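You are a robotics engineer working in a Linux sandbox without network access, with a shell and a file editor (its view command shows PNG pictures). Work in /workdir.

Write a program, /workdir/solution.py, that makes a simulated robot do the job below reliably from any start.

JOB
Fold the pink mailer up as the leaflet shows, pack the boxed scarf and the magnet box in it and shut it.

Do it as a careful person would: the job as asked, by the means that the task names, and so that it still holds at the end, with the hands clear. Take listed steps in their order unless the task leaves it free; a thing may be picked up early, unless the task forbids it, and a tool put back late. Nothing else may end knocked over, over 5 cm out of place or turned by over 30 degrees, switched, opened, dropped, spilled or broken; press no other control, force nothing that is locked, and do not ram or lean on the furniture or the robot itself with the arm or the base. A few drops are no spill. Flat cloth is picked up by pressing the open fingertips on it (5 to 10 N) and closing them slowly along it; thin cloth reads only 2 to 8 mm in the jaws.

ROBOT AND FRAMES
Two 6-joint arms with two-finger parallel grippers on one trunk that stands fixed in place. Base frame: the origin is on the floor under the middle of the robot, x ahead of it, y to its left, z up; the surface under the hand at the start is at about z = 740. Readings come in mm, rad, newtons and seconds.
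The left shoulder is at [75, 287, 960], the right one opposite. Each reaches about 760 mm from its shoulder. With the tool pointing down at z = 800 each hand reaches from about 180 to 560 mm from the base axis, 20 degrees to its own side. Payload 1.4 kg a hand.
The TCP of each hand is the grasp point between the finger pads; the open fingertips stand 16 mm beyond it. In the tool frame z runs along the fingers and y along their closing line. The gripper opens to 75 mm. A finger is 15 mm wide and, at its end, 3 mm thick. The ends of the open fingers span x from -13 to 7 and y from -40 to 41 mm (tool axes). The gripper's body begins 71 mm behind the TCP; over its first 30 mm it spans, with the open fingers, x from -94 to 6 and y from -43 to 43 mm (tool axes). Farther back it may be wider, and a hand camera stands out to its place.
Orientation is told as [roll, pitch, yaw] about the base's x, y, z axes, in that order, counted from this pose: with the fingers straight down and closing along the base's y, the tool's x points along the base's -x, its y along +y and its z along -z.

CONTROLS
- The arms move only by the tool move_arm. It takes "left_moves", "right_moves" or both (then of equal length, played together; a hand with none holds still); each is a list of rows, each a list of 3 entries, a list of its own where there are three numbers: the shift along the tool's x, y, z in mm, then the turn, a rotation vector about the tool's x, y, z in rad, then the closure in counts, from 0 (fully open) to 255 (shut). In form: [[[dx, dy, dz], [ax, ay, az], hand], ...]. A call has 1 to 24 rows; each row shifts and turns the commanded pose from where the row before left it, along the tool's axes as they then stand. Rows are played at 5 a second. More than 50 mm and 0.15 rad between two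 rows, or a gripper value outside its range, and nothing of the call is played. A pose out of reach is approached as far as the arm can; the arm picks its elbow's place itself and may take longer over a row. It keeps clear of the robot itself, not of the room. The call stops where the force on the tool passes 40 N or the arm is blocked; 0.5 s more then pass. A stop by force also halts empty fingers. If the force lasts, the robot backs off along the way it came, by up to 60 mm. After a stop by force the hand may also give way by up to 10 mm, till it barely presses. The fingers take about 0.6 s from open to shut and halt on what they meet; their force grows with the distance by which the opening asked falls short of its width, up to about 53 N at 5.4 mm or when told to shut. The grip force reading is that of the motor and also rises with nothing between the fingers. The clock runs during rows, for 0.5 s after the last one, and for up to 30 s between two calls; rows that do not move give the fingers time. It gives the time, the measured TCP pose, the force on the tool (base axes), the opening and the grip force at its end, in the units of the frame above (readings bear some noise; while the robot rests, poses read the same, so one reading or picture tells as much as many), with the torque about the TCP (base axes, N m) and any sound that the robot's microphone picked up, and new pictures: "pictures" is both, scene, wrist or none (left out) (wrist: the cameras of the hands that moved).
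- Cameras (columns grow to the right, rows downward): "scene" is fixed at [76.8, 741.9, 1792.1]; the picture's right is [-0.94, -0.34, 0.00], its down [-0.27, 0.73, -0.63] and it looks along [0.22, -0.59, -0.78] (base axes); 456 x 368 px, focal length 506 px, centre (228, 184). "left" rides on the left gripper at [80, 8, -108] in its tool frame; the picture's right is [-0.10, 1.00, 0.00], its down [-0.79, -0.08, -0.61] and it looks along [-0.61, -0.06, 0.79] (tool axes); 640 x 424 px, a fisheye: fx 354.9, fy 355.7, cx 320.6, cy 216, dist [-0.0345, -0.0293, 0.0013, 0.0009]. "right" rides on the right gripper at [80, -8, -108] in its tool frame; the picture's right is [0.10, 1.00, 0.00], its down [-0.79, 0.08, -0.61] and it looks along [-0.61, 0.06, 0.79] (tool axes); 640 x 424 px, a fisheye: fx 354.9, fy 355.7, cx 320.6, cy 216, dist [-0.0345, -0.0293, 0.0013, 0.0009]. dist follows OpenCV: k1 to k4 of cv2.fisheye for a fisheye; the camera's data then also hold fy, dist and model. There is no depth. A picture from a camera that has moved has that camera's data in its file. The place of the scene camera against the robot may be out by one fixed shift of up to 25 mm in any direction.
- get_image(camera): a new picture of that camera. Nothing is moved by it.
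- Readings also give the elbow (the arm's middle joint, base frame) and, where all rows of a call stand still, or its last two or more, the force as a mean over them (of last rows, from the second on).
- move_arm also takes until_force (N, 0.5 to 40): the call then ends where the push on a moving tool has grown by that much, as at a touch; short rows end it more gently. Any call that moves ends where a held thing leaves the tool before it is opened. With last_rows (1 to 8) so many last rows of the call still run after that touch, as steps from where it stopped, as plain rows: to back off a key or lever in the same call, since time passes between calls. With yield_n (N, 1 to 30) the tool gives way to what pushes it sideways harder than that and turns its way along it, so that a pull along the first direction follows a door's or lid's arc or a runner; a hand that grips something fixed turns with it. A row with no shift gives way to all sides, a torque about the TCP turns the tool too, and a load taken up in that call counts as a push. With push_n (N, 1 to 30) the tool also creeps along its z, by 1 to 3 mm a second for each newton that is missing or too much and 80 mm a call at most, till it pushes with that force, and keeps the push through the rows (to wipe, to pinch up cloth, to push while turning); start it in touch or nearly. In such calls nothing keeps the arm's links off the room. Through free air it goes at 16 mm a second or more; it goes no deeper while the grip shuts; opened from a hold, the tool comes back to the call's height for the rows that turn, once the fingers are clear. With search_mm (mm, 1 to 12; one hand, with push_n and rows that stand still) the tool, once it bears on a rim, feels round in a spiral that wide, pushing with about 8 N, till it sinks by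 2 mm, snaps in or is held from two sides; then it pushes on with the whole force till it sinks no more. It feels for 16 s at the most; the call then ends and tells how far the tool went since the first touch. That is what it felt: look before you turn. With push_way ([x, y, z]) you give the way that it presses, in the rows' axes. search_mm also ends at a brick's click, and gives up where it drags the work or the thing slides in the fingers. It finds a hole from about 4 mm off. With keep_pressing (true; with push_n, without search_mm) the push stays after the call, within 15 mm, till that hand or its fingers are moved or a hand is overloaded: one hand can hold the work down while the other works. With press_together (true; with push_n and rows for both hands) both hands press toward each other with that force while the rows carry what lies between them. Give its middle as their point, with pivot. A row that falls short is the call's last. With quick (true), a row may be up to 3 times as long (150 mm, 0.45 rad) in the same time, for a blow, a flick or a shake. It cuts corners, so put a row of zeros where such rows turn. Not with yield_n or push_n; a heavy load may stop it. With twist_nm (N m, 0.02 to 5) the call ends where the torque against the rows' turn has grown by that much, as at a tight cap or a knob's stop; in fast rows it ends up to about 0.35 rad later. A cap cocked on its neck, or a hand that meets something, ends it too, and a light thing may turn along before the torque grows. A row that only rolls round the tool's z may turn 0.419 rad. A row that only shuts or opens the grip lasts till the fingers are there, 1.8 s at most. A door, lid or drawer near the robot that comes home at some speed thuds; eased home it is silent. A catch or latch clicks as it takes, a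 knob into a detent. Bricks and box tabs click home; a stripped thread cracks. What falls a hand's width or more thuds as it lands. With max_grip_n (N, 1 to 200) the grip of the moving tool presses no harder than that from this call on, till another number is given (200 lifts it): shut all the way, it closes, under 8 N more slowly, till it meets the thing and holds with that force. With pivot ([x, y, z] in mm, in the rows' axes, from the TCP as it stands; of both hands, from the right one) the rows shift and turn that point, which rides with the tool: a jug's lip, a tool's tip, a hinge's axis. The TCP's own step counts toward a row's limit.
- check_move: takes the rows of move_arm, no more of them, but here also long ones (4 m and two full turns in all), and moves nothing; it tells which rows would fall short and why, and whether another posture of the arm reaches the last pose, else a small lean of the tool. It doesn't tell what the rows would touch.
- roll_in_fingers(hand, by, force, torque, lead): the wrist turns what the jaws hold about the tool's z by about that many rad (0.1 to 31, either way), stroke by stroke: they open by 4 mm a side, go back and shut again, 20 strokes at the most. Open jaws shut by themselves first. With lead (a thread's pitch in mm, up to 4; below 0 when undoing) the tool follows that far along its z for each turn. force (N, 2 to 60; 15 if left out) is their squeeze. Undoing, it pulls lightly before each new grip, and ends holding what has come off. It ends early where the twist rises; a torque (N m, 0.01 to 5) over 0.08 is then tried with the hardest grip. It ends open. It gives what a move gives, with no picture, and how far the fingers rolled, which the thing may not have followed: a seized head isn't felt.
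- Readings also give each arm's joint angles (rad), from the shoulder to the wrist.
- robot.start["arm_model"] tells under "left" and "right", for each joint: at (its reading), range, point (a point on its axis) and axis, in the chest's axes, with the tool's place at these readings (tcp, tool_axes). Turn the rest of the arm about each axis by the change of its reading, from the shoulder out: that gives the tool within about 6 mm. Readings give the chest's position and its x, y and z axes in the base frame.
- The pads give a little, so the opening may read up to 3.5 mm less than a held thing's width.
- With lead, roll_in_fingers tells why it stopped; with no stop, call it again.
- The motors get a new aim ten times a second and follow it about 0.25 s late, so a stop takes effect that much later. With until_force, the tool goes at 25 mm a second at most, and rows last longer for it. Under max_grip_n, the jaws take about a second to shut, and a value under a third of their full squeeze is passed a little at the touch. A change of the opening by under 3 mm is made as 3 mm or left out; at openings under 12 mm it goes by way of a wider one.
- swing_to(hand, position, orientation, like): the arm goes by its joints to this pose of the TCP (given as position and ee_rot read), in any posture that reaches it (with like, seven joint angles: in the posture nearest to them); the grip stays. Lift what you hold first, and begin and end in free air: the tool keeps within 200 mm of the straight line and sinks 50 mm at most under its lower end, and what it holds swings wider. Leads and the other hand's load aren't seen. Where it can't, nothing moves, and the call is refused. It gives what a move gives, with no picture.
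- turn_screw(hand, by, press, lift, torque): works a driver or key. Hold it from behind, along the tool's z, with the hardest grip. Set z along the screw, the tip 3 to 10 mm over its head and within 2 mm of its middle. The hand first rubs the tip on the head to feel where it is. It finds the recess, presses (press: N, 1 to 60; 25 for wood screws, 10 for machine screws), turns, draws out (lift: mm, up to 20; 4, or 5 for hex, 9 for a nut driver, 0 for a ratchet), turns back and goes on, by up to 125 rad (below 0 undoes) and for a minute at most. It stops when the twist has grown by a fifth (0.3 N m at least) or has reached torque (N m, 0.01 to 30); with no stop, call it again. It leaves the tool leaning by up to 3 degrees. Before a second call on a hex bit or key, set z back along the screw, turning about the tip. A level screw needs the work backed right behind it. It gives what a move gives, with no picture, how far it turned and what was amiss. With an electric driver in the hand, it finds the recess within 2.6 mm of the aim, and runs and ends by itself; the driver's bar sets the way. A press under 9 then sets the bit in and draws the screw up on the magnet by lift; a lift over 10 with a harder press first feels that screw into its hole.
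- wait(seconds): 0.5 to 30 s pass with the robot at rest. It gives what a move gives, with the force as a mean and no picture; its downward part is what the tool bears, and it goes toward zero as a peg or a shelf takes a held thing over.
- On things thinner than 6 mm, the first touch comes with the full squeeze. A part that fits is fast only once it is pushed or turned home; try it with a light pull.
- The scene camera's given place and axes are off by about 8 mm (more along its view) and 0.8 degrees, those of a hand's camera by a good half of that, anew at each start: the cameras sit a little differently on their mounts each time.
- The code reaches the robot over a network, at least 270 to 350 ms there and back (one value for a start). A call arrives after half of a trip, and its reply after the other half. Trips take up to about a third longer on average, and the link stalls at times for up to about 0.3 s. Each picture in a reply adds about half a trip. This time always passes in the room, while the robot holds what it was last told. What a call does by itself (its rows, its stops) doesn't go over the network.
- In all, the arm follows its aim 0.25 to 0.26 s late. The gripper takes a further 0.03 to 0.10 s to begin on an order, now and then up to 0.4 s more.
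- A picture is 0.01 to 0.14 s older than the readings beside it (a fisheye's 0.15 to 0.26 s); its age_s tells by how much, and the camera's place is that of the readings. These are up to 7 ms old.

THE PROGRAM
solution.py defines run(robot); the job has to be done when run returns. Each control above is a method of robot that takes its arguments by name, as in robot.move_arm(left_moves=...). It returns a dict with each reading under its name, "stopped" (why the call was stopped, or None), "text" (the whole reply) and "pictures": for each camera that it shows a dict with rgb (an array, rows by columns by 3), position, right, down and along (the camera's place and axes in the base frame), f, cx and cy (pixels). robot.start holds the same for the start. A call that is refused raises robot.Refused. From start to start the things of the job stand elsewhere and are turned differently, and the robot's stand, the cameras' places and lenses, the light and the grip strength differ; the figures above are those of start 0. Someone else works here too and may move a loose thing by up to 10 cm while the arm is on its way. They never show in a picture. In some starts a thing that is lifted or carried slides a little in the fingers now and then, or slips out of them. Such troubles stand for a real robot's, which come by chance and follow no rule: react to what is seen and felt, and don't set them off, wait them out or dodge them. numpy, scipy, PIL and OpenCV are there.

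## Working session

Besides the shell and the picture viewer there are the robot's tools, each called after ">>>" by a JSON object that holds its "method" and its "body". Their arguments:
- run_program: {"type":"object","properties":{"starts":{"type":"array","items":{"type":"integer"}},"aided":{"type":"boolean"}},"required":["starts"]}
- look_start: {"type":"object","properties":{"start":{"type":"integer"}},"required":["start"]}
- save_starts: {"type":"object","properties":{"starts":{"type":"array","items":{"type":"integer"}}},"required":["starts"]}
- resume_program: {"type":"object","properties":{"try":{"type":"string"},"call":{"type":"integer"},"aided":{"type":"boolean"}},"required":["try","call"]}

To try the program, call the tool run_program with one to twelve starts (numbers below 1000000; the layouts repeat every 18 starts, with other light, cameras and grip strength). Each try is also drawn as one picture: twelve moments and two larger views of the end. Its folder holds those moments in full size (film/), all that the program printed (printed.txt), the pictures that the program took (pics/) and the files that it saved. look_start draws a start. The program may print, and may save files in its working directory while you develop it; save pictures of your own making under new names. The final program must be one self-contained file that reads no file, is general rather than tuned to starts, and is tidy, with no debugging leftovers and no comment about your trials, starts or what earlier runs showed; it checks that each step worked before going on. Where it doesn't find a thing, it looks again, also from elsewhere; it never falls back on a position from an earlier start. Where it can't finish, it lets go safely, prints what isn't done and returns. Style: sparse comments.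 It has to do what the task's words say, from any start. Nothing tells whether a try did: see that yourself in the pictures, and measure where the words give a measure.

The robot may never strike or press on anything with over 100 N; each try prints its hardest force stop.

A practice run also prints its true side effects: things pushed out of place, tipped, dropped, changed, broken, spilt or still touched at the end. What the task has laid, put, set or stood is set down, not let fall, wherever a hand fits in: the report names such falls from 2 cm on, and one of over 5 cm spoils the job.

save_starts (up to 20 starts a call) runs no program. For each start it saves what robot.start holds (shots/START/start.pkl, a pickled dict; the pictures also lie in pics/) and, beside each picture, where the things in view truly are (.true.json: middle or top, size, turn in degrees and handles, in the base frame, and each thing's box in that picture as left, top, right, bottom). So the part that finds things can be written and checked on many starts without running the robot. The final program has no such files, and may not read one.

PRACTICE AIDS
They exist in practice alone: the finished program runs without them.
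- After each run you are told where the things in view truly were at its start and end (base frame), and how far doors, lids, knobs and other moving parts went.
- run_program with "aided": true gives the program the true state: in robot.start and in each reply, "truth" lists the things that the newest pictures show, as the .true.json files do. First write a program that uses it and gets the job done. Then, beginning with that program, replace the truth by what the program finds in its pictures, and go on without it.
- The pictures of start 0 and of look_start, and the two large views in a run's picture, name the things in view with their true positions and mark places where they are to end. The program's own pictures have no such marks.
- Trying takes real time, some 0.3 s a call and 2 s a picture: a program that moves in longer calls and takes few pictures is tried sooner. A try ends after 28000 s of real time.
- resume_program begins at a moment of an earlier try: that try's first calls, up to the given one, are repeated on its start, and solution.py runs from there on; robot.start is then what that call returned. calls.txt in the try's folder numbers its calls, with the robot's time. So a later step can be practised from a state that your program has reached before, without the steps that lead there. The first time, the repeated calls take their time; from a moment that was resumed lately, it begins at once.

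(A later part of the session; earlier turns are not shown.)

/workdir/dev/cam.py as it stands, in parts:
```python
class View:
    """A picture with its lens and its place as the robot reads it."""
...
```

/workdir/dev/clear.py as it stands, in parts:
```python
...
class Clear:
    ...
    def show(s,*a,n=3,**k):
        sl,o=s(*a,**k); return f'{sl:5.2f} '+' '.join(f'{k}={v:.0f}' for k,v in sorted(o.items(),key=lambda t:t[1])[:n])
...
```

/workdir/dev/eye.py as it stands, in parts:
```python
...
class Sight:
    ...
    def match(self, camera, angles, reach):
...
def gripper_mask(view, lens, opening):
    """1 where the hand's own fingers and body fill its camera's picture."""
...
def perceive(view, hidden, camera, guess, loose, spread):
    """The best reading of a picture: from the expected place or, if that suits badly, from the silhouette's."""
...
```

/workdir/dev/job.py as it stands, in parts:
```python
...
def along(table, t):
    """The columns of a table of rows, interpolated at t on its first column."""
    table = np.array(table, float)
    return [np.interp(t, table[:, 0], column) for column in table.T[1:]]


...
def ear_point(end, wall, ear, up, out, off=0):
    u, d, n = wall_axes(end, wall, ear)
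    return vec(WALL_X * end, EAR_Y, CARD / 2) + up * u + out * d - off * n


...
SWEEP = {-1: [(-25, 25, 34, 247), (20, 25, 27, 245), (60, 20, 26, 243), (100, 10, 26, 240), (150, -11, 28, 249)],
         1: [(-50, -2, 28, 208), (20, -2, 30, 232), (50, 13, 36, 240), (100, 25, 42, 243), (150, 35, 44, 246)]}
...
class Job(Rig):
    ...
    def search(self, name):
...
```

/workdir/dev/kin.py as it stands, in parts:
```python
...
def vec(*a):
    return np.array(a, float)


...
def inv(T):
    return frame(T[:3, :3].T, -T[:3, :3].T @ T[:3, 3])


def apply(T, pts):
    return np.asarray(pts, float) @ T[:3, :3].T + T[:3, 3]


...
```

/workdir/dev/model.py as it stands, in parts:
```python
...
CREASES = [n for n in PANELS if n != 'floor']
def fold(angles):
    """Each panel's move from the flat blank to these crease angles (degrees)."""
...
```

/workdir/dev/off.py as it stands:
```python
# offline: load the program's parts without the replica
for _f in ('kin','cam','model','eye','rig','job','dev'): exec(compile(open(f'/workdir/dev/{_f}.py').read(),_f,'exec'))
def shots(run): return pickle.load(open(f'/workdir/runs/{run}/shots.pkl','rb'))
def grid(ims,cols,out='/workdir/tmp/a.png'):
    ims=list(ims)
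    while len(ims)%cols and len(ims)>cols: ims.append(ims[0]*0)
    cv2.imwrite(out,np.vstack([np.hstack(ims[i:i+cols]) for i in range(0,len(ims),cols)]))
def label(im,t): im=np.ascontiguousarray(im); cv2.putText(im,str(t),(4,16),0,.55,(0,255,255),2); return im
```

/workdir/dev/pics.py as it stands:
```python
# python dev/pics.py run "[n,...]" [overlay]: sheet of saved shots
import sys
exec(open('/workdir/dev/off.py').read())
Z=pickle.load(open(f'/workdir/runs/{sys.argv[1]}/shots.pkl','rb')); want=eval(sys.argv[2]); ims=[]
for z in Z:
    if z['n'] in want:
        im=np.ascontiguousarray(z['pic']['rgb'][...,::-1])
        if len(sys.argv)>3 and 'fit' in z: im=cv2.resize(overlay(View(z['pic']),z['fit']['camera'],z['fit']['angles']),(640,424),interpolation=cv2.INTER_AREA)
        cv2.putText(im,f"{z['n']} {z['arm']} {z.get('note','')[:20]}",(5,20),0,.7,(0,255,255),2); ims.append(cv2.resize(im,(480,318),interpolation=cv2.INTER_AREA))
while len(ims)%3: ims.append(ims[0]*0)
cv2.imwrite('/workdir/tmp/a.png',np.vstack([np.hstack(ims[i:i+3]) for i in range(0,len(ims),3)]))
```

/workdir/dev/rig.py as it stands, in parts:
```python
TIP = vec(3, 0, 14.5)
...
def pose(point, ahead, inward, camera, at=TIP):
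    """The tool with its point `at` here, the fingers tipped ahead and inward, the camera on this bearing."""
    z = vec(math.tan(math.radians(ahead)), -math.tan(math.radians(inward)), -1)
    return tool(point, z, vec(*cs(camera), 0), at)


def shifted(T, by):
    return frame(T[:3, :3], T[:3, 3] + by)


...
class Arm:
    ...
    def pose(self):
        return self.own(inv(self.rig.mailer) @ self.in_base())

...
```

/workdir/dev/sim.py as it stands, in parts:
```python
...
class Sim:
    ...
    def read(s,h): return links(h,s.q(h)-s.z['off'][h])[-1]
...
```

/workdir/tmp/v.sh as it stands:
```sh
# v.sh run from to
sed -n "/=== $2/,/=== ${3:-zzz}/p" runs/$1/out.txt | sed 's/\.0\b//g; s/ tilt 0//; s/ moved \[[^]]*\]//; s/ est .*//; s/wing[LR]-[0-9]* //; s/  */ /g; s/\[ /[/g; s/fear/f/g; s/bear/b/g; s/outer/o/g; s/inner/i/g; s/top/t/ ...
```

```bash
cd /workdir && W=175 sh tmp/v.sh 039_start16 s_front | head -48; for r in runs/039_*; do echo $r $(grep -h "=== s_back\|=== s_front\|=== s_ears1\|=== s_ears2" $r/out.txt | sed 's/call.*t \([0-9]*\) /\1 /' | grep -o "s_[a-z0-9]* [0-9]*\|back[0-9]*\|front[0-9]*\|lid-\?[0-9]*" | tr '\n' ' '); done; grep -c nudged runs/039_*/out.txt
```

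```text
=== s_F call 125 t 247 fR-24 front90 fL-6 bR-12 B78 bL-5 wingL-23
 127 r look 128/144 tip [-15.1 61. 22. ] fR-24 F90 fL-6 bR-12 B78 bL-5 M [412,-87] 7
 133 l look 268/306 tip [9. 197.7 115.5] fR-24 F90 fL-6 bR-12 B78 bL-5 M [412,-87] 7
 135 l look 145/167 tip [-84.5 156.1 30.7] fR-24 F90 fL-6 bR-12 B78 bL-5 M [412,-87] 7
 142 l swept tip [-42.1 56.5 22. ] o 0 g 37.4 F [0,0.1,-1.2] fR-24 F76 fL172 bR-12 B78 bL-5 M [413,-87] 6
 146 l look 326/384 tip [-5.1 186.4 116.9] fR-24 F76 fL103 bR-12 B78 bL-5 M [413,-87] 6
 148 l look 102/122 tip [74.8 152.7 20.2] fR-24 F76 fL103 bR-12 B78 bL-5 M [414,-87] 6
 155 l swept tip [43.1 55.9 23.3] o 0 g 37.1 F [-2.2,2.4,3.9] fR-24 F76 fL103 bR-12 B71 bL155 M [414,-86] 6
 159 l look 330/389 tip [9.8 187.3 122.3] fR-24 F76 fL103 bR-12 B71 bL92 M [414,-86] 6
=== s_ears1 call 164 t 329 fR-24 F76 fL103 bR-12 B71 bL92 wingL-23
 166 l look 190/218 tip [-22.3 45.3 19.3] fR-24 F76 fL103 bR-12 B71 bL92 M [414,-86] 6
 172 r look 218/271 WRONG fL103/90 tip [8.7 195.3 123. ] fR-24 F76 fL90 bR-12 B71 bL92 M [414,-86] 6
 174 r nudged tip [-54.6 74.4 43. ] o 0 g 37.5 F [-4.9,-0.9,2] fR12 F92 fL90 bR-12 B71 bL92 M [414,-86] 6
 177 r look 256/302 WRONG fL103/90 fR-21/3 tip [3.9 189.7 121.2] fR3 F90 fL90 bR-12 B71 bL92 M [415,-87] 6
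 179 r look 126/176 WRONG fL103/90 fR-21/3 tip [-95.8 140.4 29.7] fR3 F90 fL90 bR-12 B71 bL92 M [415,-87] 6
 186 r swept tip [-41.7 57.8 21.7] o 0 g 36.9 F [5.8,-1.5,-3.9] fR144 F80 fL90 bR-12 B71 bL92 M [415,-87] 6
 190 r look 225/266 WRONG fL101/90 tip [6. 189.3 118.8] fR85 F80 fL90 bR-12 B71 bL92 M [415,-87] 6
 192 r look 141/157 WRONG fL101/90 tip [-78.6 152.7 28.7] fR85 F80 fL90 bR-12 B71 bL92 M [415,-87] 6
 200 r swept tip [-43.2 56.2 22.8] o 0 g 37.2 F [3.9,-1.1,-4.1] fR150 F78 fL90 bR-12 B71 bL92 M [416,-87] 6
 204 r look 260/301 WRONG fL99/90 tip [0.7 186.9 121.8] fR89 F78 fL90 bR-12 B71 bL92 M [416,-88] 6
 206 r nudged tip [39.7 110.2 124.2] o 0 g 37.2 F [8.8,0.3,-0.3] fR89 F78 fL90 bR-12 B92 bL92 wingR7 lid5 M [416,-88] 6
 209 r look 256/306 WRONG fL98/90 tip [-2.7 181.5 120.8] fR89 F78 fL90 bR-12 B87 bL92 M [416,-88] 6
 211 r look 92/108 WRONG fL98/90 tip [91.8 150.7 39.2] fR89 F78 fL90 bR-12 B87 bL92 M [416,-88] 6
 220 r swept tip [42.3 56.3 22.2] o 0 g 37 F [-5.1,-1.5,1.8] fR89 F78 fL86 bR113 B38 bL92 M [419,-88] 7
 224 r look 186/318 WRONG fL97/86 bR70/58 tip [-2.5 185.7 112.6] fR89 F78 fL86 bR58 B53 bL92 M [420,-89] 8
 226 r nudged tip [53.4 116.1 119.2] o 0 g 37 F [9.9,0.3,0.3] fR89 F78 fL86 bR58 B91 bL92 wingR2 M [420,-89] 7
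 229 r look 234/278 WRONG fL94/86 tip [6.4 189.3 117.8] fR89 F78 fL86 bR58 B74 bL92 M [420,-89] 7
 231 r look 90/102 WRONG fL94/86 tip [91.8 165.4 29. ] fR89 F78 fL86 bR58 B74 bL92 M [420,-89] 7
 238 r swept tip [42.3 55.1 23.7] o 0 g 37.4 F [-6.6,-2.5,3.6] fR89 F78 fL84 bR103 B28 bL92 M [421,-89] 8
 242 r look 121/296 NOTFOUND WRONG fL94/84 B80/40 bR70/58 tip [4.8 190. 116.8] fR89 F79 fL84 bR58 back40 bL92 M [421,-89] 8
 244 r look 224/296 WRONG fL99/84 bR70/58 tip [-37.9 200.8 161.8] fR89 F79 fL84 bR58 B40 bL92 M [421,-89] 8
 246 r nudged tip [50.5 114.5 120.4] o 0 g 37 F [9.2,0.1,0.6] fR89 F79 fL83 bR59 B91 bL92 wingR3 M [422,-90] 8
 249 r look 246/311 WRONG fL107/83 tip [2.6 191.7 120.1] fR89 F79 fL83 bR59 B61 bL92 M [422,-90] 8
 251 r nudged tip [50. 115.7 119.4] o 0 g 37.3 F [9.7,0.2,-0.1] fR89 F79 fL83 bR59 B91 bL92 wingR3 M [422,-90] 8
 254 r look 240/306 WRONG fL109/83 tip [4.4 190.4 117.6] fR89 F79 fL83 bR59 B61 bL92 M [422,-90] 8
 256 r nudged tip [49.6 114. 120.4] o 0 g 37.2 F [9.7,-0.6,-0.6] fR89 F79 fL83 bR59 B92 bL92 wingR3 M [422,-90] 8
 259 r look 236/302 WRONG fL111/82 tip [3.2 189.1 118.2] fR89 F79 fL82 bR59 B61 bL92 M [422,-90] 8
 261 r nudged tip [49.5 114.5 120.2] o 0 g 37.4 F [9.8,-0.9,-0.8] fR89 F79 fL82 bR59 B92 bL92 wingR3 M [423,-91] 8
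 264 r look 234/302 WRONG fL111/82 tip [4. 189.5 118.4] fR89 F79 fL82 bR59 B61 bL92 M [423,-91] 8
 266 r nudged tip [49.2 114.6 120.6] o 0 g 37.1 F [8.9,0.3,0.4] fR89 F79 fL82 bR59 B92 bL92 wingR3 M [423,-91] 8
TraceB (most recent call last):
 File "solution.py",line 1622,in harness
 try: job = cls(robot); body(job)
 ~~~~^^^^^
 File "solution.py",line 1654,in body
 f(j); j.mark(f.__name__)
 ~^^^
 File "solution.py",line 1634,in s_ears2
runs/039_start0 s_back 115 back88 s_front 236 front89 back76 s_ears1 320 front77 back72 s_ears2 442 front90 back89
runs/039_start1 s_back 135 front10 back88 s_front 252 front90 back74 s_ears1 350 front78 back72 s_ears2 474 front92 back89
runs/039_start10 s_back 131 front10 back88 s_front 247 front90 back70 s_ears1 388 front78 back71 s_ears2 509 front91 back88
runs/039_start12 s_back 164 back88 s_front 285 front90 back75
runs/039_start13 s_back 140 back88 s_front 257 front90 back80 s_ears1 383 front76 back72 s_ears2 506 front90 back89
runs/039_start16 s_back 134 back93 s_front 247 front90 back78 s_ears1 329 front76 back71
runs/039_start2 s_back 108 front10 back88 s_front 226 front90 back70 s_ears1 325 front79 back73 s_ears2 448 front90 back89
runs/039_start3 s_back 161 back88 s_front 276 front90 back72 s_ears1 378 front79 back74 s_ears2 500 front90 back89
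runs/039_start7 s_back 113 back88 s_front 228 front89 back79 s_ears1 310 front78 back73 s_ears2 429 front92 back89
runs/039_start9 s_back 111 back88 s_front 225 front90 back77 s_ears1 306 front77 back72 s_ears2 424 front90 back88
runs/039_start0/out.txt:3
runs/039_start1/out.txt:5
runs/039_start10/out.txt:6
runs/039_start12/out.txt:11
runs/039_start13/out.txt:4
runs/039_start16/out.txt:8
runs/039_start2/out.txt:4
runs/039_start3/out.txt:4
runs/039_start7/out.txt:3
runs/039_start9/out.txt:4
```

```bash
cd /workdir && python dev/pics.py 039_start16 "[148,155,209,211,220,231,238,244]"; cat dev/clear.py; cat tmp/c4.py
```

```text
# clearance queries on the replica's geometry
exec(open('/workdir/dev/sim.py').read()); exec(open('/workdir/dev/rig.py').read())
class Clear:
    def __init__(s,at=(381,0),yaw=0,margin=25):
        s.sim=Sim(at=at,off=0,yaw=yaw); s.m=s.sim.m; s.d=s.sim.d; s.M=frame(rz(yaw),[*at,740]); s.m.geom_margin[:]=0
        s.m.opt.disableflags|=0
        s.names=[s.m.geom(g).name for g in range(s.m.ngeom)]
        for g,n in enumerate(s.names):
            if s.m.geom_type[g]==2: s.m.geom_contype[g]=s.m.geom_conaffinity[g]=0
            elif n[:4] in('left','righ'): s.m.geom_margin[g]=margin/1e3
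            elif n in PANELS or n in('table','slab','leaflet'): s.m.geom_conaffinity[g]=6; s.m.geom_contype[g]=0
        s.q0=s.d.qpos.copy(); s.q0[2]=.74; s.margin=margin
        for h in SIDE: s.q0[s.sim.adr[h]:s.sim.adr[h]+6]=q2m(h,vec(-.8,0,1.2,1.4,1.57,0))
    def set(s,angles,hands):
        s.d.qpos[:]=s.q0; s.d.qpos[s.sim.ca]=np.radians([angles.get(n,0) for n in CREASES]); slack={}
        for h,(T,o) in hands.items():
            q,slack[h]=joints(h,s.M@(T if h=='left' else MIRROR@T@MIRROR)); a=s.sim.adr[h]; s.d.qpos[a:a+6]=q2m(h,q); s.d.qpos[a+6:a+8]=o/2e3; s.q=q
        return slack
    def __call__(s,angles,T,o=0,h='left',skip=(),other=None):
        sl=s.set(angles,{**({('right' if h=='left' else 'left'):other} if other else {}),h:(T,o)})[h]
        mujoco.mj_kinematics(s.m,s.d); mujoco.mj_collision(s.m,s.d); out={}
        for g1,g2,dist in zip(s.d.contact.geom1,s.d.contact.geom2,s.d.contact.dist):
            a,b=s.names[g1],s.names[g2]
            if not a.startswith(h): a,b=b,a
            if not a.startswith(h) or b.startswith(h): continue
            a=a[len(h)+1:]; a='f'+a[-1] if a[:4]=='fing' else a
            if any(a.startswith(x) and b.startswith(y) for x,y in skip): continue
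            out[a+':'+b]=min(out.get(a+':'+b,99),dist*1e3)
        return sl,out
    def show(s,*a,n=3,**k):
        sl,o=s(*a,**k); return f'{sl:5.2f} '+' '.join(f'{k}={v:.0f}' for k,v in sorted(o.items(),key=lambda t:t[1])[:n])
    def snap(s,angles,hands): s.set(angles,hands); s.sim.film.append((s.d.qpos.copy(),0))
def wall_axes(end, a):
    c, s = cs(a)
    return vec(end * c, 0, s), vec(-end * s, 0, c)
def on(end,a,E,K,r,dd=14,flip=-1):
    u, n = wall_axes(end, a)
    d = cs(E)[0] * vec(0, 1, 0) + cs(E)[1] * n
    return tool(vec(54 * end, EAR_Y, CARD / 2) + r * u + dd * d, -(d*cs(K)[0] + cs(K)[1] * u), flip*(u*cs(K)[0]-d*cs(K)[1]))
_C={}
def score(angles,T,o,skip,spots,other=None,touch=()):
    worst=(9,'')
    for at in spots:
        C=_C.get(at) or _C.setdefault(at,Clear(at[:2],*at[2:])); sl,out=C(angles,T,o,skip=skip,other=other)
        worst=min(worst,(sl/.15,f'slack{at}'),*[((v+1.5)*2 if k.split(':')[0] in('f0','f1') and k.split(':')[1] in touch else v/12,k) for k,v in out.items()])
    return worst
def best(angles,make,x0,spots,o=0,skip=(),other=None,touch=(),pull=.002,n=400,seed=0):
    r=np.random.default_rng(seed); x0=vec(*x0); f=lambda x:min(score(angles,make(*x),o,skip,spots,other,touch)[0],1.3)-pull*np.abs(x-x0).sum()
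    x,v=x0,f(x0)
    for i in range(n):
        y=x+r.normal(size=len(x))*r.choice([2,6,20])*(r.random(len(x))<.6); w=f(y)
        if w>v: x,v=y,w
    s=score(angles,make(*x),o,skip,spots,other,touch); return x.round().astype(int).tolist(),round(s[0],2),s[1]
SPOTS=[(390,-130),(410,-130),(390,130),(410,130),(400,0)]
exec(open('/workdir/dev/clear.py').read())
src=open('/workdir/dev/job.py').read(); exec(src[:src.index('class Job')])
BOX=dict(front=90,back=89,**{k+s:90 for k in('fear','bear','outer','top','inner') for s in 'LR'})
for X in (390,420):
    C=Clear((X,0),margin=40)
    H=astride(-30,85,46,35)
    print('X',X,'holder',C.show({**BOX,'lid':-15,'tuck':100},H,o=9.7,h='right',skip=(('f','outer'),('f','inner'),('f','top'),('f','fear'))))
    for slant in (35,50,65):
      for lid,t in ((-25,0),(-17,0),(-15,30),(-15,60),(-15,90),(-15,110)):
        A={**BOX,'lid':lid,'tuck':t}
        T=flap_pinch(flap('tuck',89,lid,t),27,45,slant)
        s=C.show(A,T,o=2.7,skip=(('f0','tuck'),('f1','tuck'),('f2','tuck')),other=(H,9.7),n=3)
        print(slant,lid,t,s,np.degrees(C.q).round())
```

View /workdir/tmp/a.png

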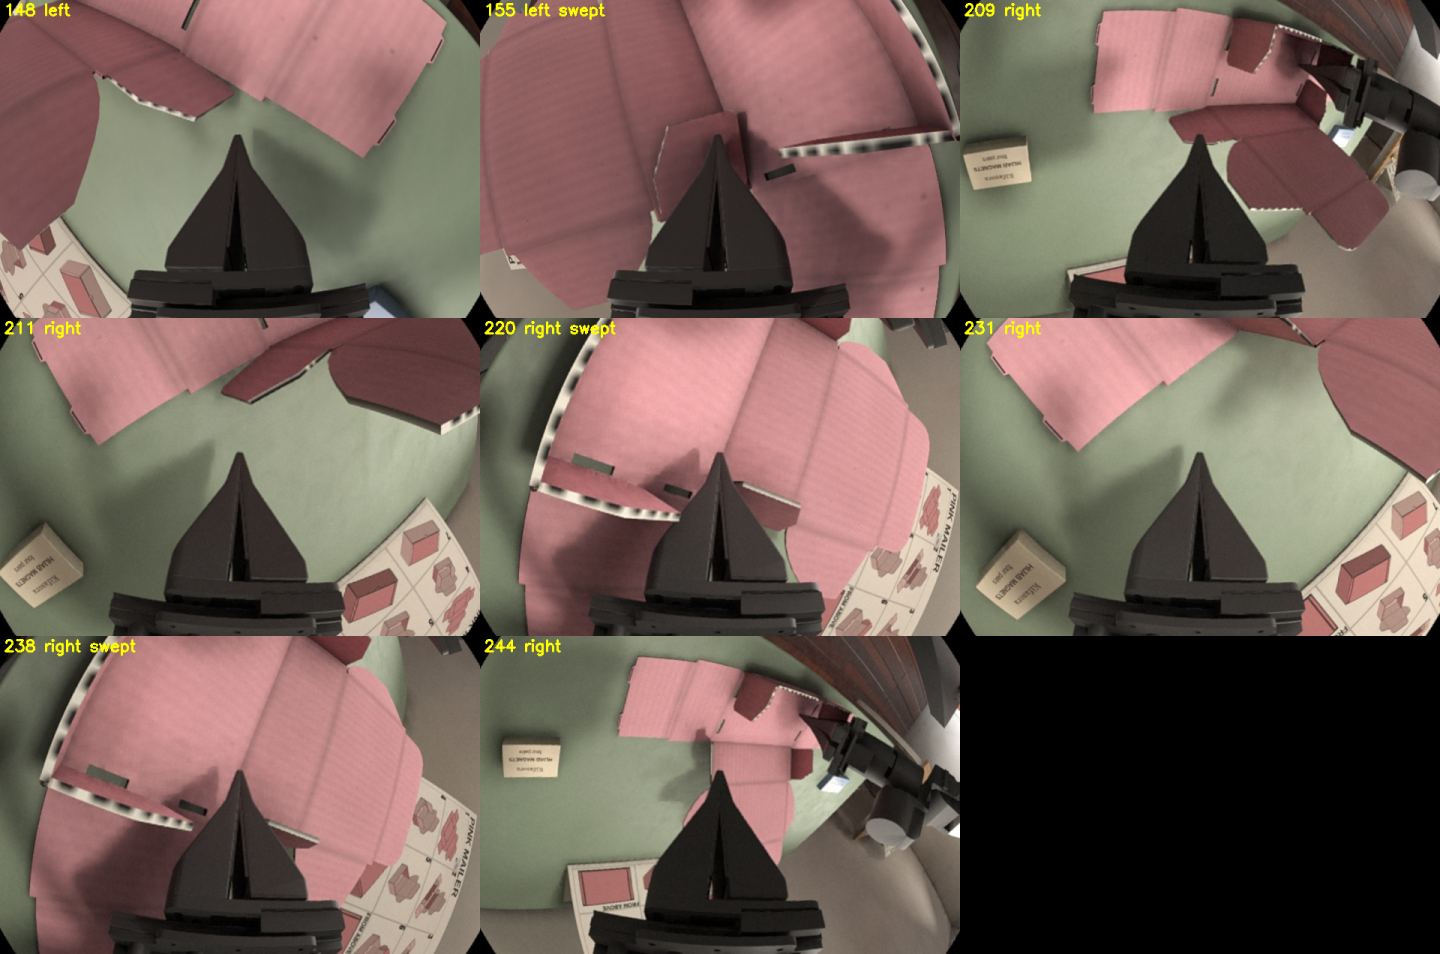

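```bash
cd /workdir && cat dev/rep.py; cat > tmp/c5.py <<'E'
exec(open('/workdir/dev/clear.py').read())
src=open('/workdir/dev/job.py').read(); exec(src[:src.index('class Job')])
def at(angle,wall,end=1,up=19):
    lean = along([(0, wall), (40, 86), (100, 86), (160, 78)], angle)[0]
    return pose(ear_point(end, lean, angle, up, 32, 4.5), *along(SWEEP[end], angle)),lean
for spot,yaw,h in (((416,-88),6,'right'),((416,-88),0,'right'),((416,-88),6,'left'),((408,0),0,'left')):
  C=Clear(spot,yaw,margin=40); S='R' if h=='right' else 'L'
  print(spot,yaw,h)
  for e in (-42,-10,20,50,75,100,130,160):
    T,lean=at(e,87)
    A=dict(front=80,back=87 if e<110 else lean,lid=5,**{'wing'+S:7,'fear'+S:89,'bear'+S:max(e,-12)})
    print('  ',e,C.show(A,T,h=h,skip=(('f','floor'),('f','table'),('f','outer'),('f0','bear'),('f1','bear')),n=4),np.degrees(C.q).round())
E
python tmp/c5.py
```

```text
# exec this to run the program's parts in the replica
exec(open('/workdir/dev/sim.py').read())
_N=NAMES
for _f in ('eye','rig','job','dev'): exec(compile(open(f'/workdir/dev/{_f}.py').read(),_f,'exec'))
def use(f): exec(compile(open(f'/workdir/dev/{f}.py').read(),f,'exec'),globals())
def fresh(**kw):
    s=Sim(**kw); return Dev(s)
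def resumed(z):
    j=Dev(Sim.load(z['sim'])); j.restore(z); return j
def preset(j,rest=None,**a):
    s=j.robot.r
    for n,v in a.items():
        k=CREASES.index(n); s.d.qpos[s.ca[k]]=math.radians(v); s.z['rest'][k]=u=v if rest is None else rest; s.z['mx'][k]=10+.8*abs(u)
    s.wait(.5)
(416, -88) 6 right
   -42  0.18 cam:wingR=12 f2:bearR=16 stalk:wingR=25 [ 2. 70. 50. 64. 62. 22.]
   -10  0.34 cam:wingR=20 f2:bearR=20 stalk:wingR=35 [-1. 65. 60. 60. 61. 30.]
   20  0.54 f2:wingR=19 f2:bearR=22 cam:wingR=28 stalk:wingR=39 [-2. 61. 71. 55. 61. 38.]
   50  0.89 f2:innerR=30 rail:table=32 [-4. 49. 97. 28. 53. 45.]
   75  0.84 rail:wingR=10 f2:innerR=24 rail:table=27 f2:topR=35 [ -4.  46. 106.  16.  50.  48.]
   100  0.80 rail:wingR=12 f2:innerR=20 f0:fearR=20 rail:table=22 [ -3.  44. 114.   4.  48.  52.]
   130  0.80 rail:wingR=12 f2:fearR=15 f0:back=17 rail:table=21 [ -1.  43. 119.  -8.  48.  59.]
   160  0.82 f0:back=4 rail:wingR=6 f1:back=13 f2:fearR=14 [  1.  44. 120. -16.  49.  64.]Traceback (most recent call last):
  File "/workdir/tmp/c5.py", line 7, in <module>
    C=Clear(spot,yaw,margin=40); S='R' if h=='right' else 'L'
  File "<string>", line 5, in __init__
  File "<string>", line 75, in __init__
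  File "<string>", line 49, in build
TypeError: 'str' object is not callable
```

```bash
cd /workdir && grep -E "^ (148|211|231|135|179|192) " runs/039_start16/out.txt | cut -c1-110; cat > tmp/mv.py <<'E'
exec(open('/workdir/dev/off.py').read())
import re,collections
D=collections.defaultdict(list)
for r in sorted(glob.glob('/workdir/runs/039_*'))+glob.glob('/workdir/runs/04[12]_*'):
    by={z['n']:z['by'] for z in shots(r.split('/')[-1]) if 'by' in z}
    for l in open(r+'/out.txt'):
        m=re.match(r' (\d+) . look (\d+)/(\d+).*tip \[(.*?)\] moved \[(.*?)\]',l)
        if m:
            tip=np.array(m[4].split(),float); mv=np.array(m[5].split(),float); b=by[int(m[1])]; k=b[-1]+('+' if b[-1]=='sweep_ear' and tip[0]>0 else '')
            D[k].append((np.linalg.norm(mv),mv,r[-11:],int(m[1]),int(m[2])))
for k,v in D.items():
    v.sort(key=lambda t:-t[0]); M=np.array([t[1] for t in v])
    print(f'{k:12} n{len(v):3} med {np.median([t[0] for t in v]):.1f} sd',M.std(0),'|',' '.join(f'{t[1].round().astype(int)}{t[2][7:]}:{t[3]}({t[4]})' for t in v[:4]))
E
python tmp/mv.py
```

```text
 135 l look 145/167 tip [-84.5 156.1  30.7] moved [0.  4.8 2.1] fearR-24 front90 fearL-6 bearR-12 back78 bearL
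 148 l look 102/122 tip [ 74.8 152.7  20.2] moved [-4.9 -0.  -4.1] fearR-24 front76 fearL103 bearR-12 back78 b
 179 r look 126/176 WRONG fearL103/90 fearR-21/3 tip [-95.8 140.4  29.7] moved [-6.2 -5.1  1.6] fearR3 front90
 192 r look 141/157 WRONG fearL101/90 tip [-78.6 152.7  28.7] moved [-0.9 -2.9  1. ] fearR85 front80 fearL90 b
 211 r look 92/108 WRONG fearL98/90 tip [ 91.8 150.7  39.2] moved [5.7 7.  4.2] fearR89 front78 fearL90 bearR-
 231 r look 90/102 WRONG fearL94/86 tip [ 91.8 165.4  29. ] moved [6.2 5.9 4. ] fearR89 front78 fearL86 bearR5
calibrate    n 20 med 12.0 sd [11.2 10.   3. ] | [28 -5 -1]rt10:7(321) [27  2  2]rt10:8(313) [ 14 -23   0]rt16:8(328) [25  8 -2]art3:7(312)
hold         n 39 med 6.8 sd [5.  4.8 2.4] | [ 9 17 -6]rt16:28(212) [-12   0  -1]art2:115(147) [-11   2  -3]art7:57(151) [-11  -2  -3]rt16:166(190)
pry          n 84 med 3.9 sd [4.2 3.1 1.6] | [ 7 16  0]art3:93(128) [12  9 -3]rt10:78(155) [ 9 11 -2]art3:34(164) [ 5 11 -3]rt13:82(99)
scoop_ear    n 20 med 4.1 sd [2.1 3.1 2. ] | [-1 -9  6]art3:106(158) [-4 -6  3]rt10:92(138) [-1 -4  6]art3:47(206) [-4 -2  4]rt10:47(219)
let_go       n 30 med 5.7 sd [5.3 3.7 1.7] | [-6 11 -2]rt16:68(290) [ 9  6 -1]rt16:119(212) [ 7  7 -1]art9:100(220) [-10  -3   1]rt12:119(174)
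pinch_ear    n 10 med 5.4 sd [1.9 3.3 2.1] | [-4 -7  5]rt16:109(192) [-1 -7 -2]art7:93(216) [-4 -4  3]art9:90(195) [-1 -6  1]art0:99(198)
inspect      n199 med 4.1 sd [4.2 3.1 3.1] | [ -6 -16  11]rt13:510(96) [-14 -11  -1]art7:387(238) [16 -4 -2]art3:313(218) [13 -6  7]art9:332(169)
sweep_ear    n 27 med 4.6 sd [2.8 3.6 2. ] | [ 2 10  4]rt10:136(145) [2 9 1]art7:157(150) [-3  6  5]art3:194(145) [-6 -5  2]rt16:179(126)
sweep_ear+   n 21 med 4.1 sd [3.9 2.7 3.3] | [7 6 6]art9:173(88) [-9  3 -4]rt13:214(82) [6 7 4]rt16:211(92) [6 6 4]rt16:231(90)
raise_side   n 32 med 7.8 sd [4.9 6.4 3. ] | [11 -7  8]art9:224(191) [-6 13 -3]art3:339(178) [ 3 14 -3]rt10:330(229) [10 -7  6]rt13:254(193)
over_ridge   n 26 med 3.2 sd [2.3 4.3 1.7] | [-1 18  0]art0:509(235) [-2  8 -2]art3:494(180) [-5  5 -2]rt13:468(184) [-3  5 -3]rt10:487(246)
take_wall    n 20 med 4.1 sd [4.7 3.5 2.5] | [16  8 -1]art9:395(134) [-6  8  2]art3:438(188) [-8  0  4]art7:372(207) [-4 -6 -3]art0:452(206)
place        n 28 med 4.9 sd [4.4 5.8 2.9] | [ 8 27 -7]art7:344(113) [-10   2 -11]art9:387(72) [ 6 12 -4]art9:358(78) [12  1 -5]art3:421(42)
fold_wings   n 32 med 4.9 sd [4.7 3.  3.9] | [-18   1  -2]art7:407(202) [-10   4 -10]art9:429(206) [  2   7 -10]art3:472(163) [-9  5 -7]rt13:445(135)
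crease_wings n 32 med 4.7 sd [15.3  5.3  4. ] | [ 48 -18   0]art1:457(144) [ 44 -15   1]art0:503(208) [40 -2  1]art3:488(226) [38  0  0]art2:432(190)
fold_tuck    n 20 med 12.3 sd [12.1 15.3  7.3] | [-39  38 -18]art3:511(204) [  8 -47   4]art3:503(70) [-29 -13  -4]art0:526(151) [-22  -9  -6]art7:439(80)
tuck_in      n 21 med 3.3 sd [13.9  3.5  7.8] | [62  2 29]art3:535(98) [-12   9  16]rt13:488(98) [-5  7 16]art9:472(138) [-10  -9   4]art1:543(95)
shut_lid     n 16 med 9.2 sd [15.9 27.9  3. ] | [-18  80  -5]art9:509(132) [-32  74  -1]art0:558(175) [-40  53  -1]art0:565(202) [-32  55   1]art7:480(104)
push_blank   n 32 med 9.5 sd [7.7 4.8 3.3] | [ 27 -10  -1]rt13:23(280) [ 13 -16   8]art3:13(298) [  9 -19  -2]art3:24(296) [ -4 -14  -2]art3:23(317)
start_wing   n  8 med 2.8 sd [0.6 1.9 1.3] | [-2 -5  2]art1:469(92) [-1 -3  2]art1:469(83) [-2  2  0]art1:421(88) [-2 -1 -2]art1:421(86)
crease_wing  n  8 med 5.6 sd [3.6 2.3 2.2] | [-5  6  1]art1:442(125) [-4  7  1]art1:442(126) [-5  5  1]art1:481(114) [-5  2  1]art1:481(116)
```

```bash
cd /workdir && cat > tmp/sw.py <<'E'
import os; os.environ['OMP_NUM_THREADS']=os.environ['OPENBLAS_NUM_THREADS']='1'
exec(open('/workdir/dev/off.py').read()); cv2.setNumThreads(1)
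Z=[(r[-7:],z) for r in sorted(glob.glob('/workdir/runs/039_*')) for z in shots(r.split('/')[-1]) if z.get('note')=='swept']
def one(i):
    r,z=Z[i]; view=View(z['pic']); s=1 if z['arm']=='left' else -1; S='L' if s>0 else 'R'
    own=lambda C: apply(C@inv(z['lens']),TIP)*[1,s,1]
    if own(z['camera'])[0]<0: return None
    f=perceive(view,gripper_mask(view,z['lens'],0),z['camera'],vec(*[z['truth'].get(c,0) for c in CREASES]),6,np.ones(len(CREASES))*2)
    return f"{r} {z['n']} {S} believed {own(z['camera'])} err {own(f['camera'])-own(z['camera'])} {f['hits'].sum():.0f}/{f['shown'].sum():.0f} back {z['truth']['back']:.0f} ear {z['truth']['bear'+S]:.0f}"
import multiprocessing as mp
with mp.get_context('fork').Pool(2) as P: print('\n'.join(x for x in P.map(one,range(len(Z))) if x))
E
python tmp/sw.py
```

```text
_start0 144 L believed [43.2 56.2 23.5] err [-0.1 -1.3 -2.1] 102/108 back 72 ear 161
_start0 190 R believed [42.9 56.3 24.9] err [-3.   1.1 -0.4] 80/114 back 71 ear 151
_start1 159 R believed [41.5 56.7 23.6] err [-1.6  1.7  0.2] 95/102 back 72 ear 149
_start1 207 L believed [42.5 56.5 21.1] err [ 4.4  0.  -2. ] 63/77 back 72 ear 169
start10 162 L believed [43.8 56.7 23.4] err [-0.3  6.2 -2.1] 80/87 back 73 ear 6
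start10 180 L believed [42.  56.2 23.4] err [-0.2  5.1 -2.2] 100/111 back 71 ear 150
start10 228 R believed [42.6 56.5 22.5] err [-0.5 -0.3  1.1] 97/106 back 71 ear 156
start13 159 R believed [42.  57.  22.2] err [-0.1  2.5 -2.5] 82/86 back 72 ear 5
start13 176 R believed [43.2 56.1 22.7] err [-1.5  2.1 -1.3] 93/103 back 72 ear 156
start13 223 L believed [46.3 55.7 26. ] err [10.3  2.2  7.8] 102/112 back 56 ear 158
start16 155 L believed [43.1 55.9 23.3] err [-1.7 -1.1  1.2] 86/92 back 71 ear 155
start16 220 R believed [42.3 56.3 22.2] err [-10.2  -0.3  -2. ] 179/220 back 38 ear 113
start16 238 R believed [42.3 55.1 23.7] err [-7.5  0.8 -2.2] 146/168 back 28 ear 103
_start2 149 L believed [41.2 56.9 23.3] err [-0.6  1.1 -3. ] 76/90 back 73 ear 154
_start2 197 R believed [42.9 56.7 22.4] err [-0.3  0.3 -1. ] 80/91 back 71 ear 158
_start3 175 R believed [41.3 56.5 22.7] err [-3.9  5.  -1.5] 93/100 back 74 ear 143
_start3 221 L believed [43.3 55.7 22.8] err [-5.5  4.7  1.5] 76/87 back 73 ear 144
_start7 138 L believed [42.6 56.6 23.3] err [ 0.6  0.3 -4.2] 76/85 back 73 ear 161
_start7 182 R believed [43.9 57.1 22.3] err [2.9 4.8 1.7] 114/128 back 66 ear 155
_start9 135 R believed [41.7 57.1 22.1] err [-1.9  2.6 -0.4] 87/101 back 72 ear 149
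_start9 180 L believed [42.2 55.6 23.5] err [-5.1  0.5 -4.4] 88/100 back 76 ear 151
```

```bash
cd /workdir && for r in runs/039_* runs/038_* runs/037_*; do [ -f $r/out.txt ] && grep -B1 -h "nudged tip \[ *[0-9]" $r/out.txt | grep -v "^--" | paste - - | head -4 | sed 's/\.0\b//g' | python3 -c "
import sys,re
for l in sys.stdin:
    a,b=l.split('\t'); arm=b.split()[1]; S='L' if arm=='l' else 'R'
    g=lambda t,k:(re.findall(r' '+k+r'(-?\d+)(?: |$)',t.split('] ',2)[-1]) or ['0'])[-1]
    print('$r'[5:],b.split()[0],arm,'back',g(a,'back'),'->',g(b,'back'),'wing',g(a,'wing'+S),'->',g(b,'wing'+S),'lid',g(b,'lid'),'WRONG' if 'WRONG' in a and 'wing'+S in a.split('tip')[0] else '',re.search(r'M \[.*?\] -?\d+',b)[0])
"; done; cat > tmp/c5.py <<'E'
exec(open('/workdir/dev/clear.py').read())
src=open('/workdir/dev/job.py').read(); exec(src[:src.index('class Job')])
C=Clear((404,-28),1,margin=40)
for wing in (0,-16,-28):
  A=dict(front=80,back=75,wingL=wing,fearL=101,bearL=-6)
  T=pose(apply(fold({**A,'back':65})['wingL'], [176, 113, -3]), -3, 42, 95)
  for k in (1,.6,.3,0): print(wing,k,apply(T,TIP).round(),C.show(A,shifted(T,k*vec(0,55,35)),n=3),np.degrees(C.q).round())
E
python tmp/c5.py
```

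```text
039_start0 176 r back 72 -> 93 wing 0 -> 10 lid 6  M [417, -87] 8
039_start0 201 r back 72 -> 92 wing 0 -> 5 lid 3  M [420, -88] 9
039_start1 147 r back 74 -> 92 wing -17 -> 9 lid 0  M [420, 24] -7
039_start1 193 l back 72 -> 92 wing 0 -> 8 lid 5  M [422, 24] -7
039_start1 218 l back 72 -> 92 wing 0 -> 6 lid 2  M [425, 25] -8
039_start10 149 l back 70 -> 91 wing -4 -> 11 lid 0  M [400, -143] 7
039_start10 168 l back 73 -> 92 wing 0 -> 10 lid 0  M [400, -142] 7
039_start10 214 r back 71 -> 93 wing 0 -> 10 lid 6  M [402, -143] 7
039_start10 239 r back 71 -> 92 wing 0 -> 6 lid 3  M [404, -144] 7
039_start12 163 l back 75 -> 69 wing -16 -> -16 lid 0  M [404, -28] 1
039_start12 168 l back 69 -> 67 wing -16 -> -16 lid -2  M [405, -28] 1
039_start12 173 l back 67 -> 66 wing -16 -> -16 lid -2  M [405, -27] 1
039_start12 178 l back 66 -> 66 wing -16 -> -16 lid -2  M [406, -27] 1
039_start13 165 r back 72 -> 92 wing -32 -> -14 lid 0 WRONG M [426, 24] -6
039_start13 209 l back 72 -> 92 wing 0 -> 5 lid 2  M [428, 24] -6
039_start13 234 l back 66 -> 92 wing 0 -> 5 lid 2  M [429, 25] -6
039_start16 206 r back 71 -> 92 wing 0 -> 7 lid 5  M [416, -88] 6
039_start16 226 r back 53 -> 91 wing 0 -> 2 lid 0  M [420, -89] 7
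039_start16 246 r back 40 -> 91 wing 0 -> 3 lid 0  M [422, -90] 8
039_start16 251 r back 61 -> 91 wing 0 -> 3 lid 0  M [422, -90] 8
039_start2 137 l back 71 -> 92 wing -3 -> 10 lid 0  M [424, -34] 3
039_start2 183 r back 73 -> 92 wing 0 -> 11 lid 3  M [426, -34] 3
039_start2 208 r back 71 -> 92 wing 0 -> 5 lid 2  M [429, -35] 4
039_start3 163 r back 72 -> 94 wing 0 -> 6 lid 0  M [393, 25] 4
039_start3 208 l back 74 -> 92 wing 0 -> 12 lid 2  M [395, 25] 4
039_start3 232 l back 73 -> 92 wing 0 -> 6 lid 2  M [396, 26] 4
039_start7 169 r back 73 -> 93 wing 0 -> 10 lid 6  M [439, -138] 6
039_start7 193 r back 67 -> 92 wing 0 -> 7 lid 4  M [442, -138] 6
039_start9 168 l back 72 -> 92 wing 0 -> 5 lid 2  M [413, 82] -6
039_start9 191 l back 76 -> 92 wing 0 -> 2 lid 0  M [414, 83] -6
038_start0 142 l back 71 -> 93 wing 0 -> 12 lid 0  M [403, -93] 0
038_start0 189 r back 74 -> 93 wing 0 -> 7 lid 4  M [405, -94] 0
038_start0 213 r back 71 -> 92 wing 0 -> 4 lid 2  M [407, -95] 0
038_start12 193 r back 72 -> 93 wing 0 -> 10 lid 4  M [426, -38] 3
038_start12 216 r back 71 -> 93 wing 0 -> 7 lid 3  M [430, -39] 4
038_start13 218 l back 74 -> 92 wing 0 -> 5 lid 2  M [411, 25] 2
038_start13 237 l back 72 -> 92 wing 0 -> 5 lid 2  M [412, 26] 2
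038_start13 256 l back 74 -> 92 wing 0 -> 0 lid 0  M [413, 27] 2
038_start3 166 r back 72 -> 94 wing 0 -> 8 lid 0  M [399, 21] 3
038_start3 212 l back 74 -> 92 wing 0 -> 12 lid 2  M [401, 21] 3
038_start3 237 l back 75 -> 92 wing 0 -> 6 lid 2  M [402, 22] 3
038_start7 152 l back 75 -> 93 wing 0 -> 14 lid -2  M [423, -134] -1
038_start7 198 r back 73 -> 93 wing 0 -> 10 lid 6  M [426, -135] 0
038_start7 222 r back 67 -> 92 wing 0 -> 7 lid 4  M [431, -136] 2
038_start9 164 r back 73 -> 92 wing -18 -> 8 lid 0  M [408, 73] 0
038_start9 210 l back 71 -> 92 wing 0 -> 6 lid 3  M [410, 73] 0
038_start9 234 l back 72 -> 92 wing 0 -> 2 lid 0  M [414, 74] -1
037_start0 153 l back 70 -> 92 wing 0 -> 12 lid 0  M [403, -76] 6
037_start0 204 r back 73 -> 93 wing 0 -> 9 lid 6  M [408, -76] 8
037_start0 228 r back 71 -> 92 wing 0 -> 8 lid 4  M [409, -78] 7
037_start10 192 l back 72 -> 92 wing -15 -> 0 lid 0  M [395, -135] 2
037_start10 237 r back 72 -> 92 wing 0 -> 9 lid 6  M [397, -136] 2
037_start10 256 r back 73 -> 92 wing 0 -> 7 lid 4  M [398, -137] 2
037_start10 272 r back 73 -> 92 wing 0 -> 7 lid 4  M [399, -138] 2
037_start13 164 r back 74 -> 92 wing -31 -> -14 lid 0  M [423, 26] -4
037_start13 183 r back 73 -> 92 wing -24 -> -15 lid 0  M [424, 25] -4
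037_start13 202 r back 73 -> 92 wing -24 -> -12 lid 0  M [425, 24] -4
037_start16 208 r back 73 -> 92 wing 0 -> 5 lid 2  M [397, -82] -2
037_start16 227 r back 73 -> 92 wing 0 -> 3 lid 0  M [398, -83] -2
037_start16 250 r back 74 -> 92 wing 0 -> 4 lid 2  M [399, -84] -2
037_start2 205 r back 72 -> 93 wing 0 -> 10 lid 3  M [425, -28] 1
037_start2 229 r back 71 -> 92 wing 0 -> 6 lid 2  M [430, -28] 3
037_start9 163 r back 70 -> 93 wing 0 -> 13 lid -2  M [414, 75] -3
037_start9 209 l back 72 -> 92 wing 0 -> 5 lid 2  M [417, 75] -3
037_start9 233 l back 73 -> 92 wing 0 -> 0 lid 0  M [420, 76] -4
0 1 [110. 113. 110.]  0.37  [  9.  46.  62.  66.  48. -70.]
0 0.6 [110. 113. 110.]  0.41  [ 11.  47.  64.  61.  49. -67.]
0 0.3 [110. 113. 110.]  0.43  [ 13.  48.  65.  57.  49. -64.]
0 0 [110. 113. 110.]  0.44 f2:tuck=20 f2:wingL=22 [ 15.  49.  66.  54.  49. -62.]
-16 1 [118. 110. 106.]  0.30  [  9.  49.  58.  67.  48. -70.]
-16 0.6 [118. 110. 106.]  0.34  [ 12.  49.  60.  62.  49. -67.]
-16 0.3 [118. 110. 106.]  0.35 f2:wingL=38 [ 13.  50.  61.  59.  49. -64.]
-16 0 [118. 110. 106.]  0.36 f0:wingL=9 f2:tuck=18 f2:wingL=20 [ 15.  51.  62.  56.  49. -62.]
-28 1 [124. 107. 103.]  0.26  [  9.  51.  55.  68.  48. -70.]
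-28 0.6 [124. 107. 103.]  0.29 f0:wingL=17 [ 12.  51.  57.  63.  49. -66.]
-28 0.3 [124. 107. 103.]  0.30 f0:wingL=8 f1:wingL=19 f2:wingL=38 [ 14.  52.  58.  60.  49. -64.]
-28 0 [124. 107. 103.]  0.30 f1:wingL=5 f0:wingL=6 f2:wingL=19 [ 15.  54.  58.  56.  49. -61.]
```

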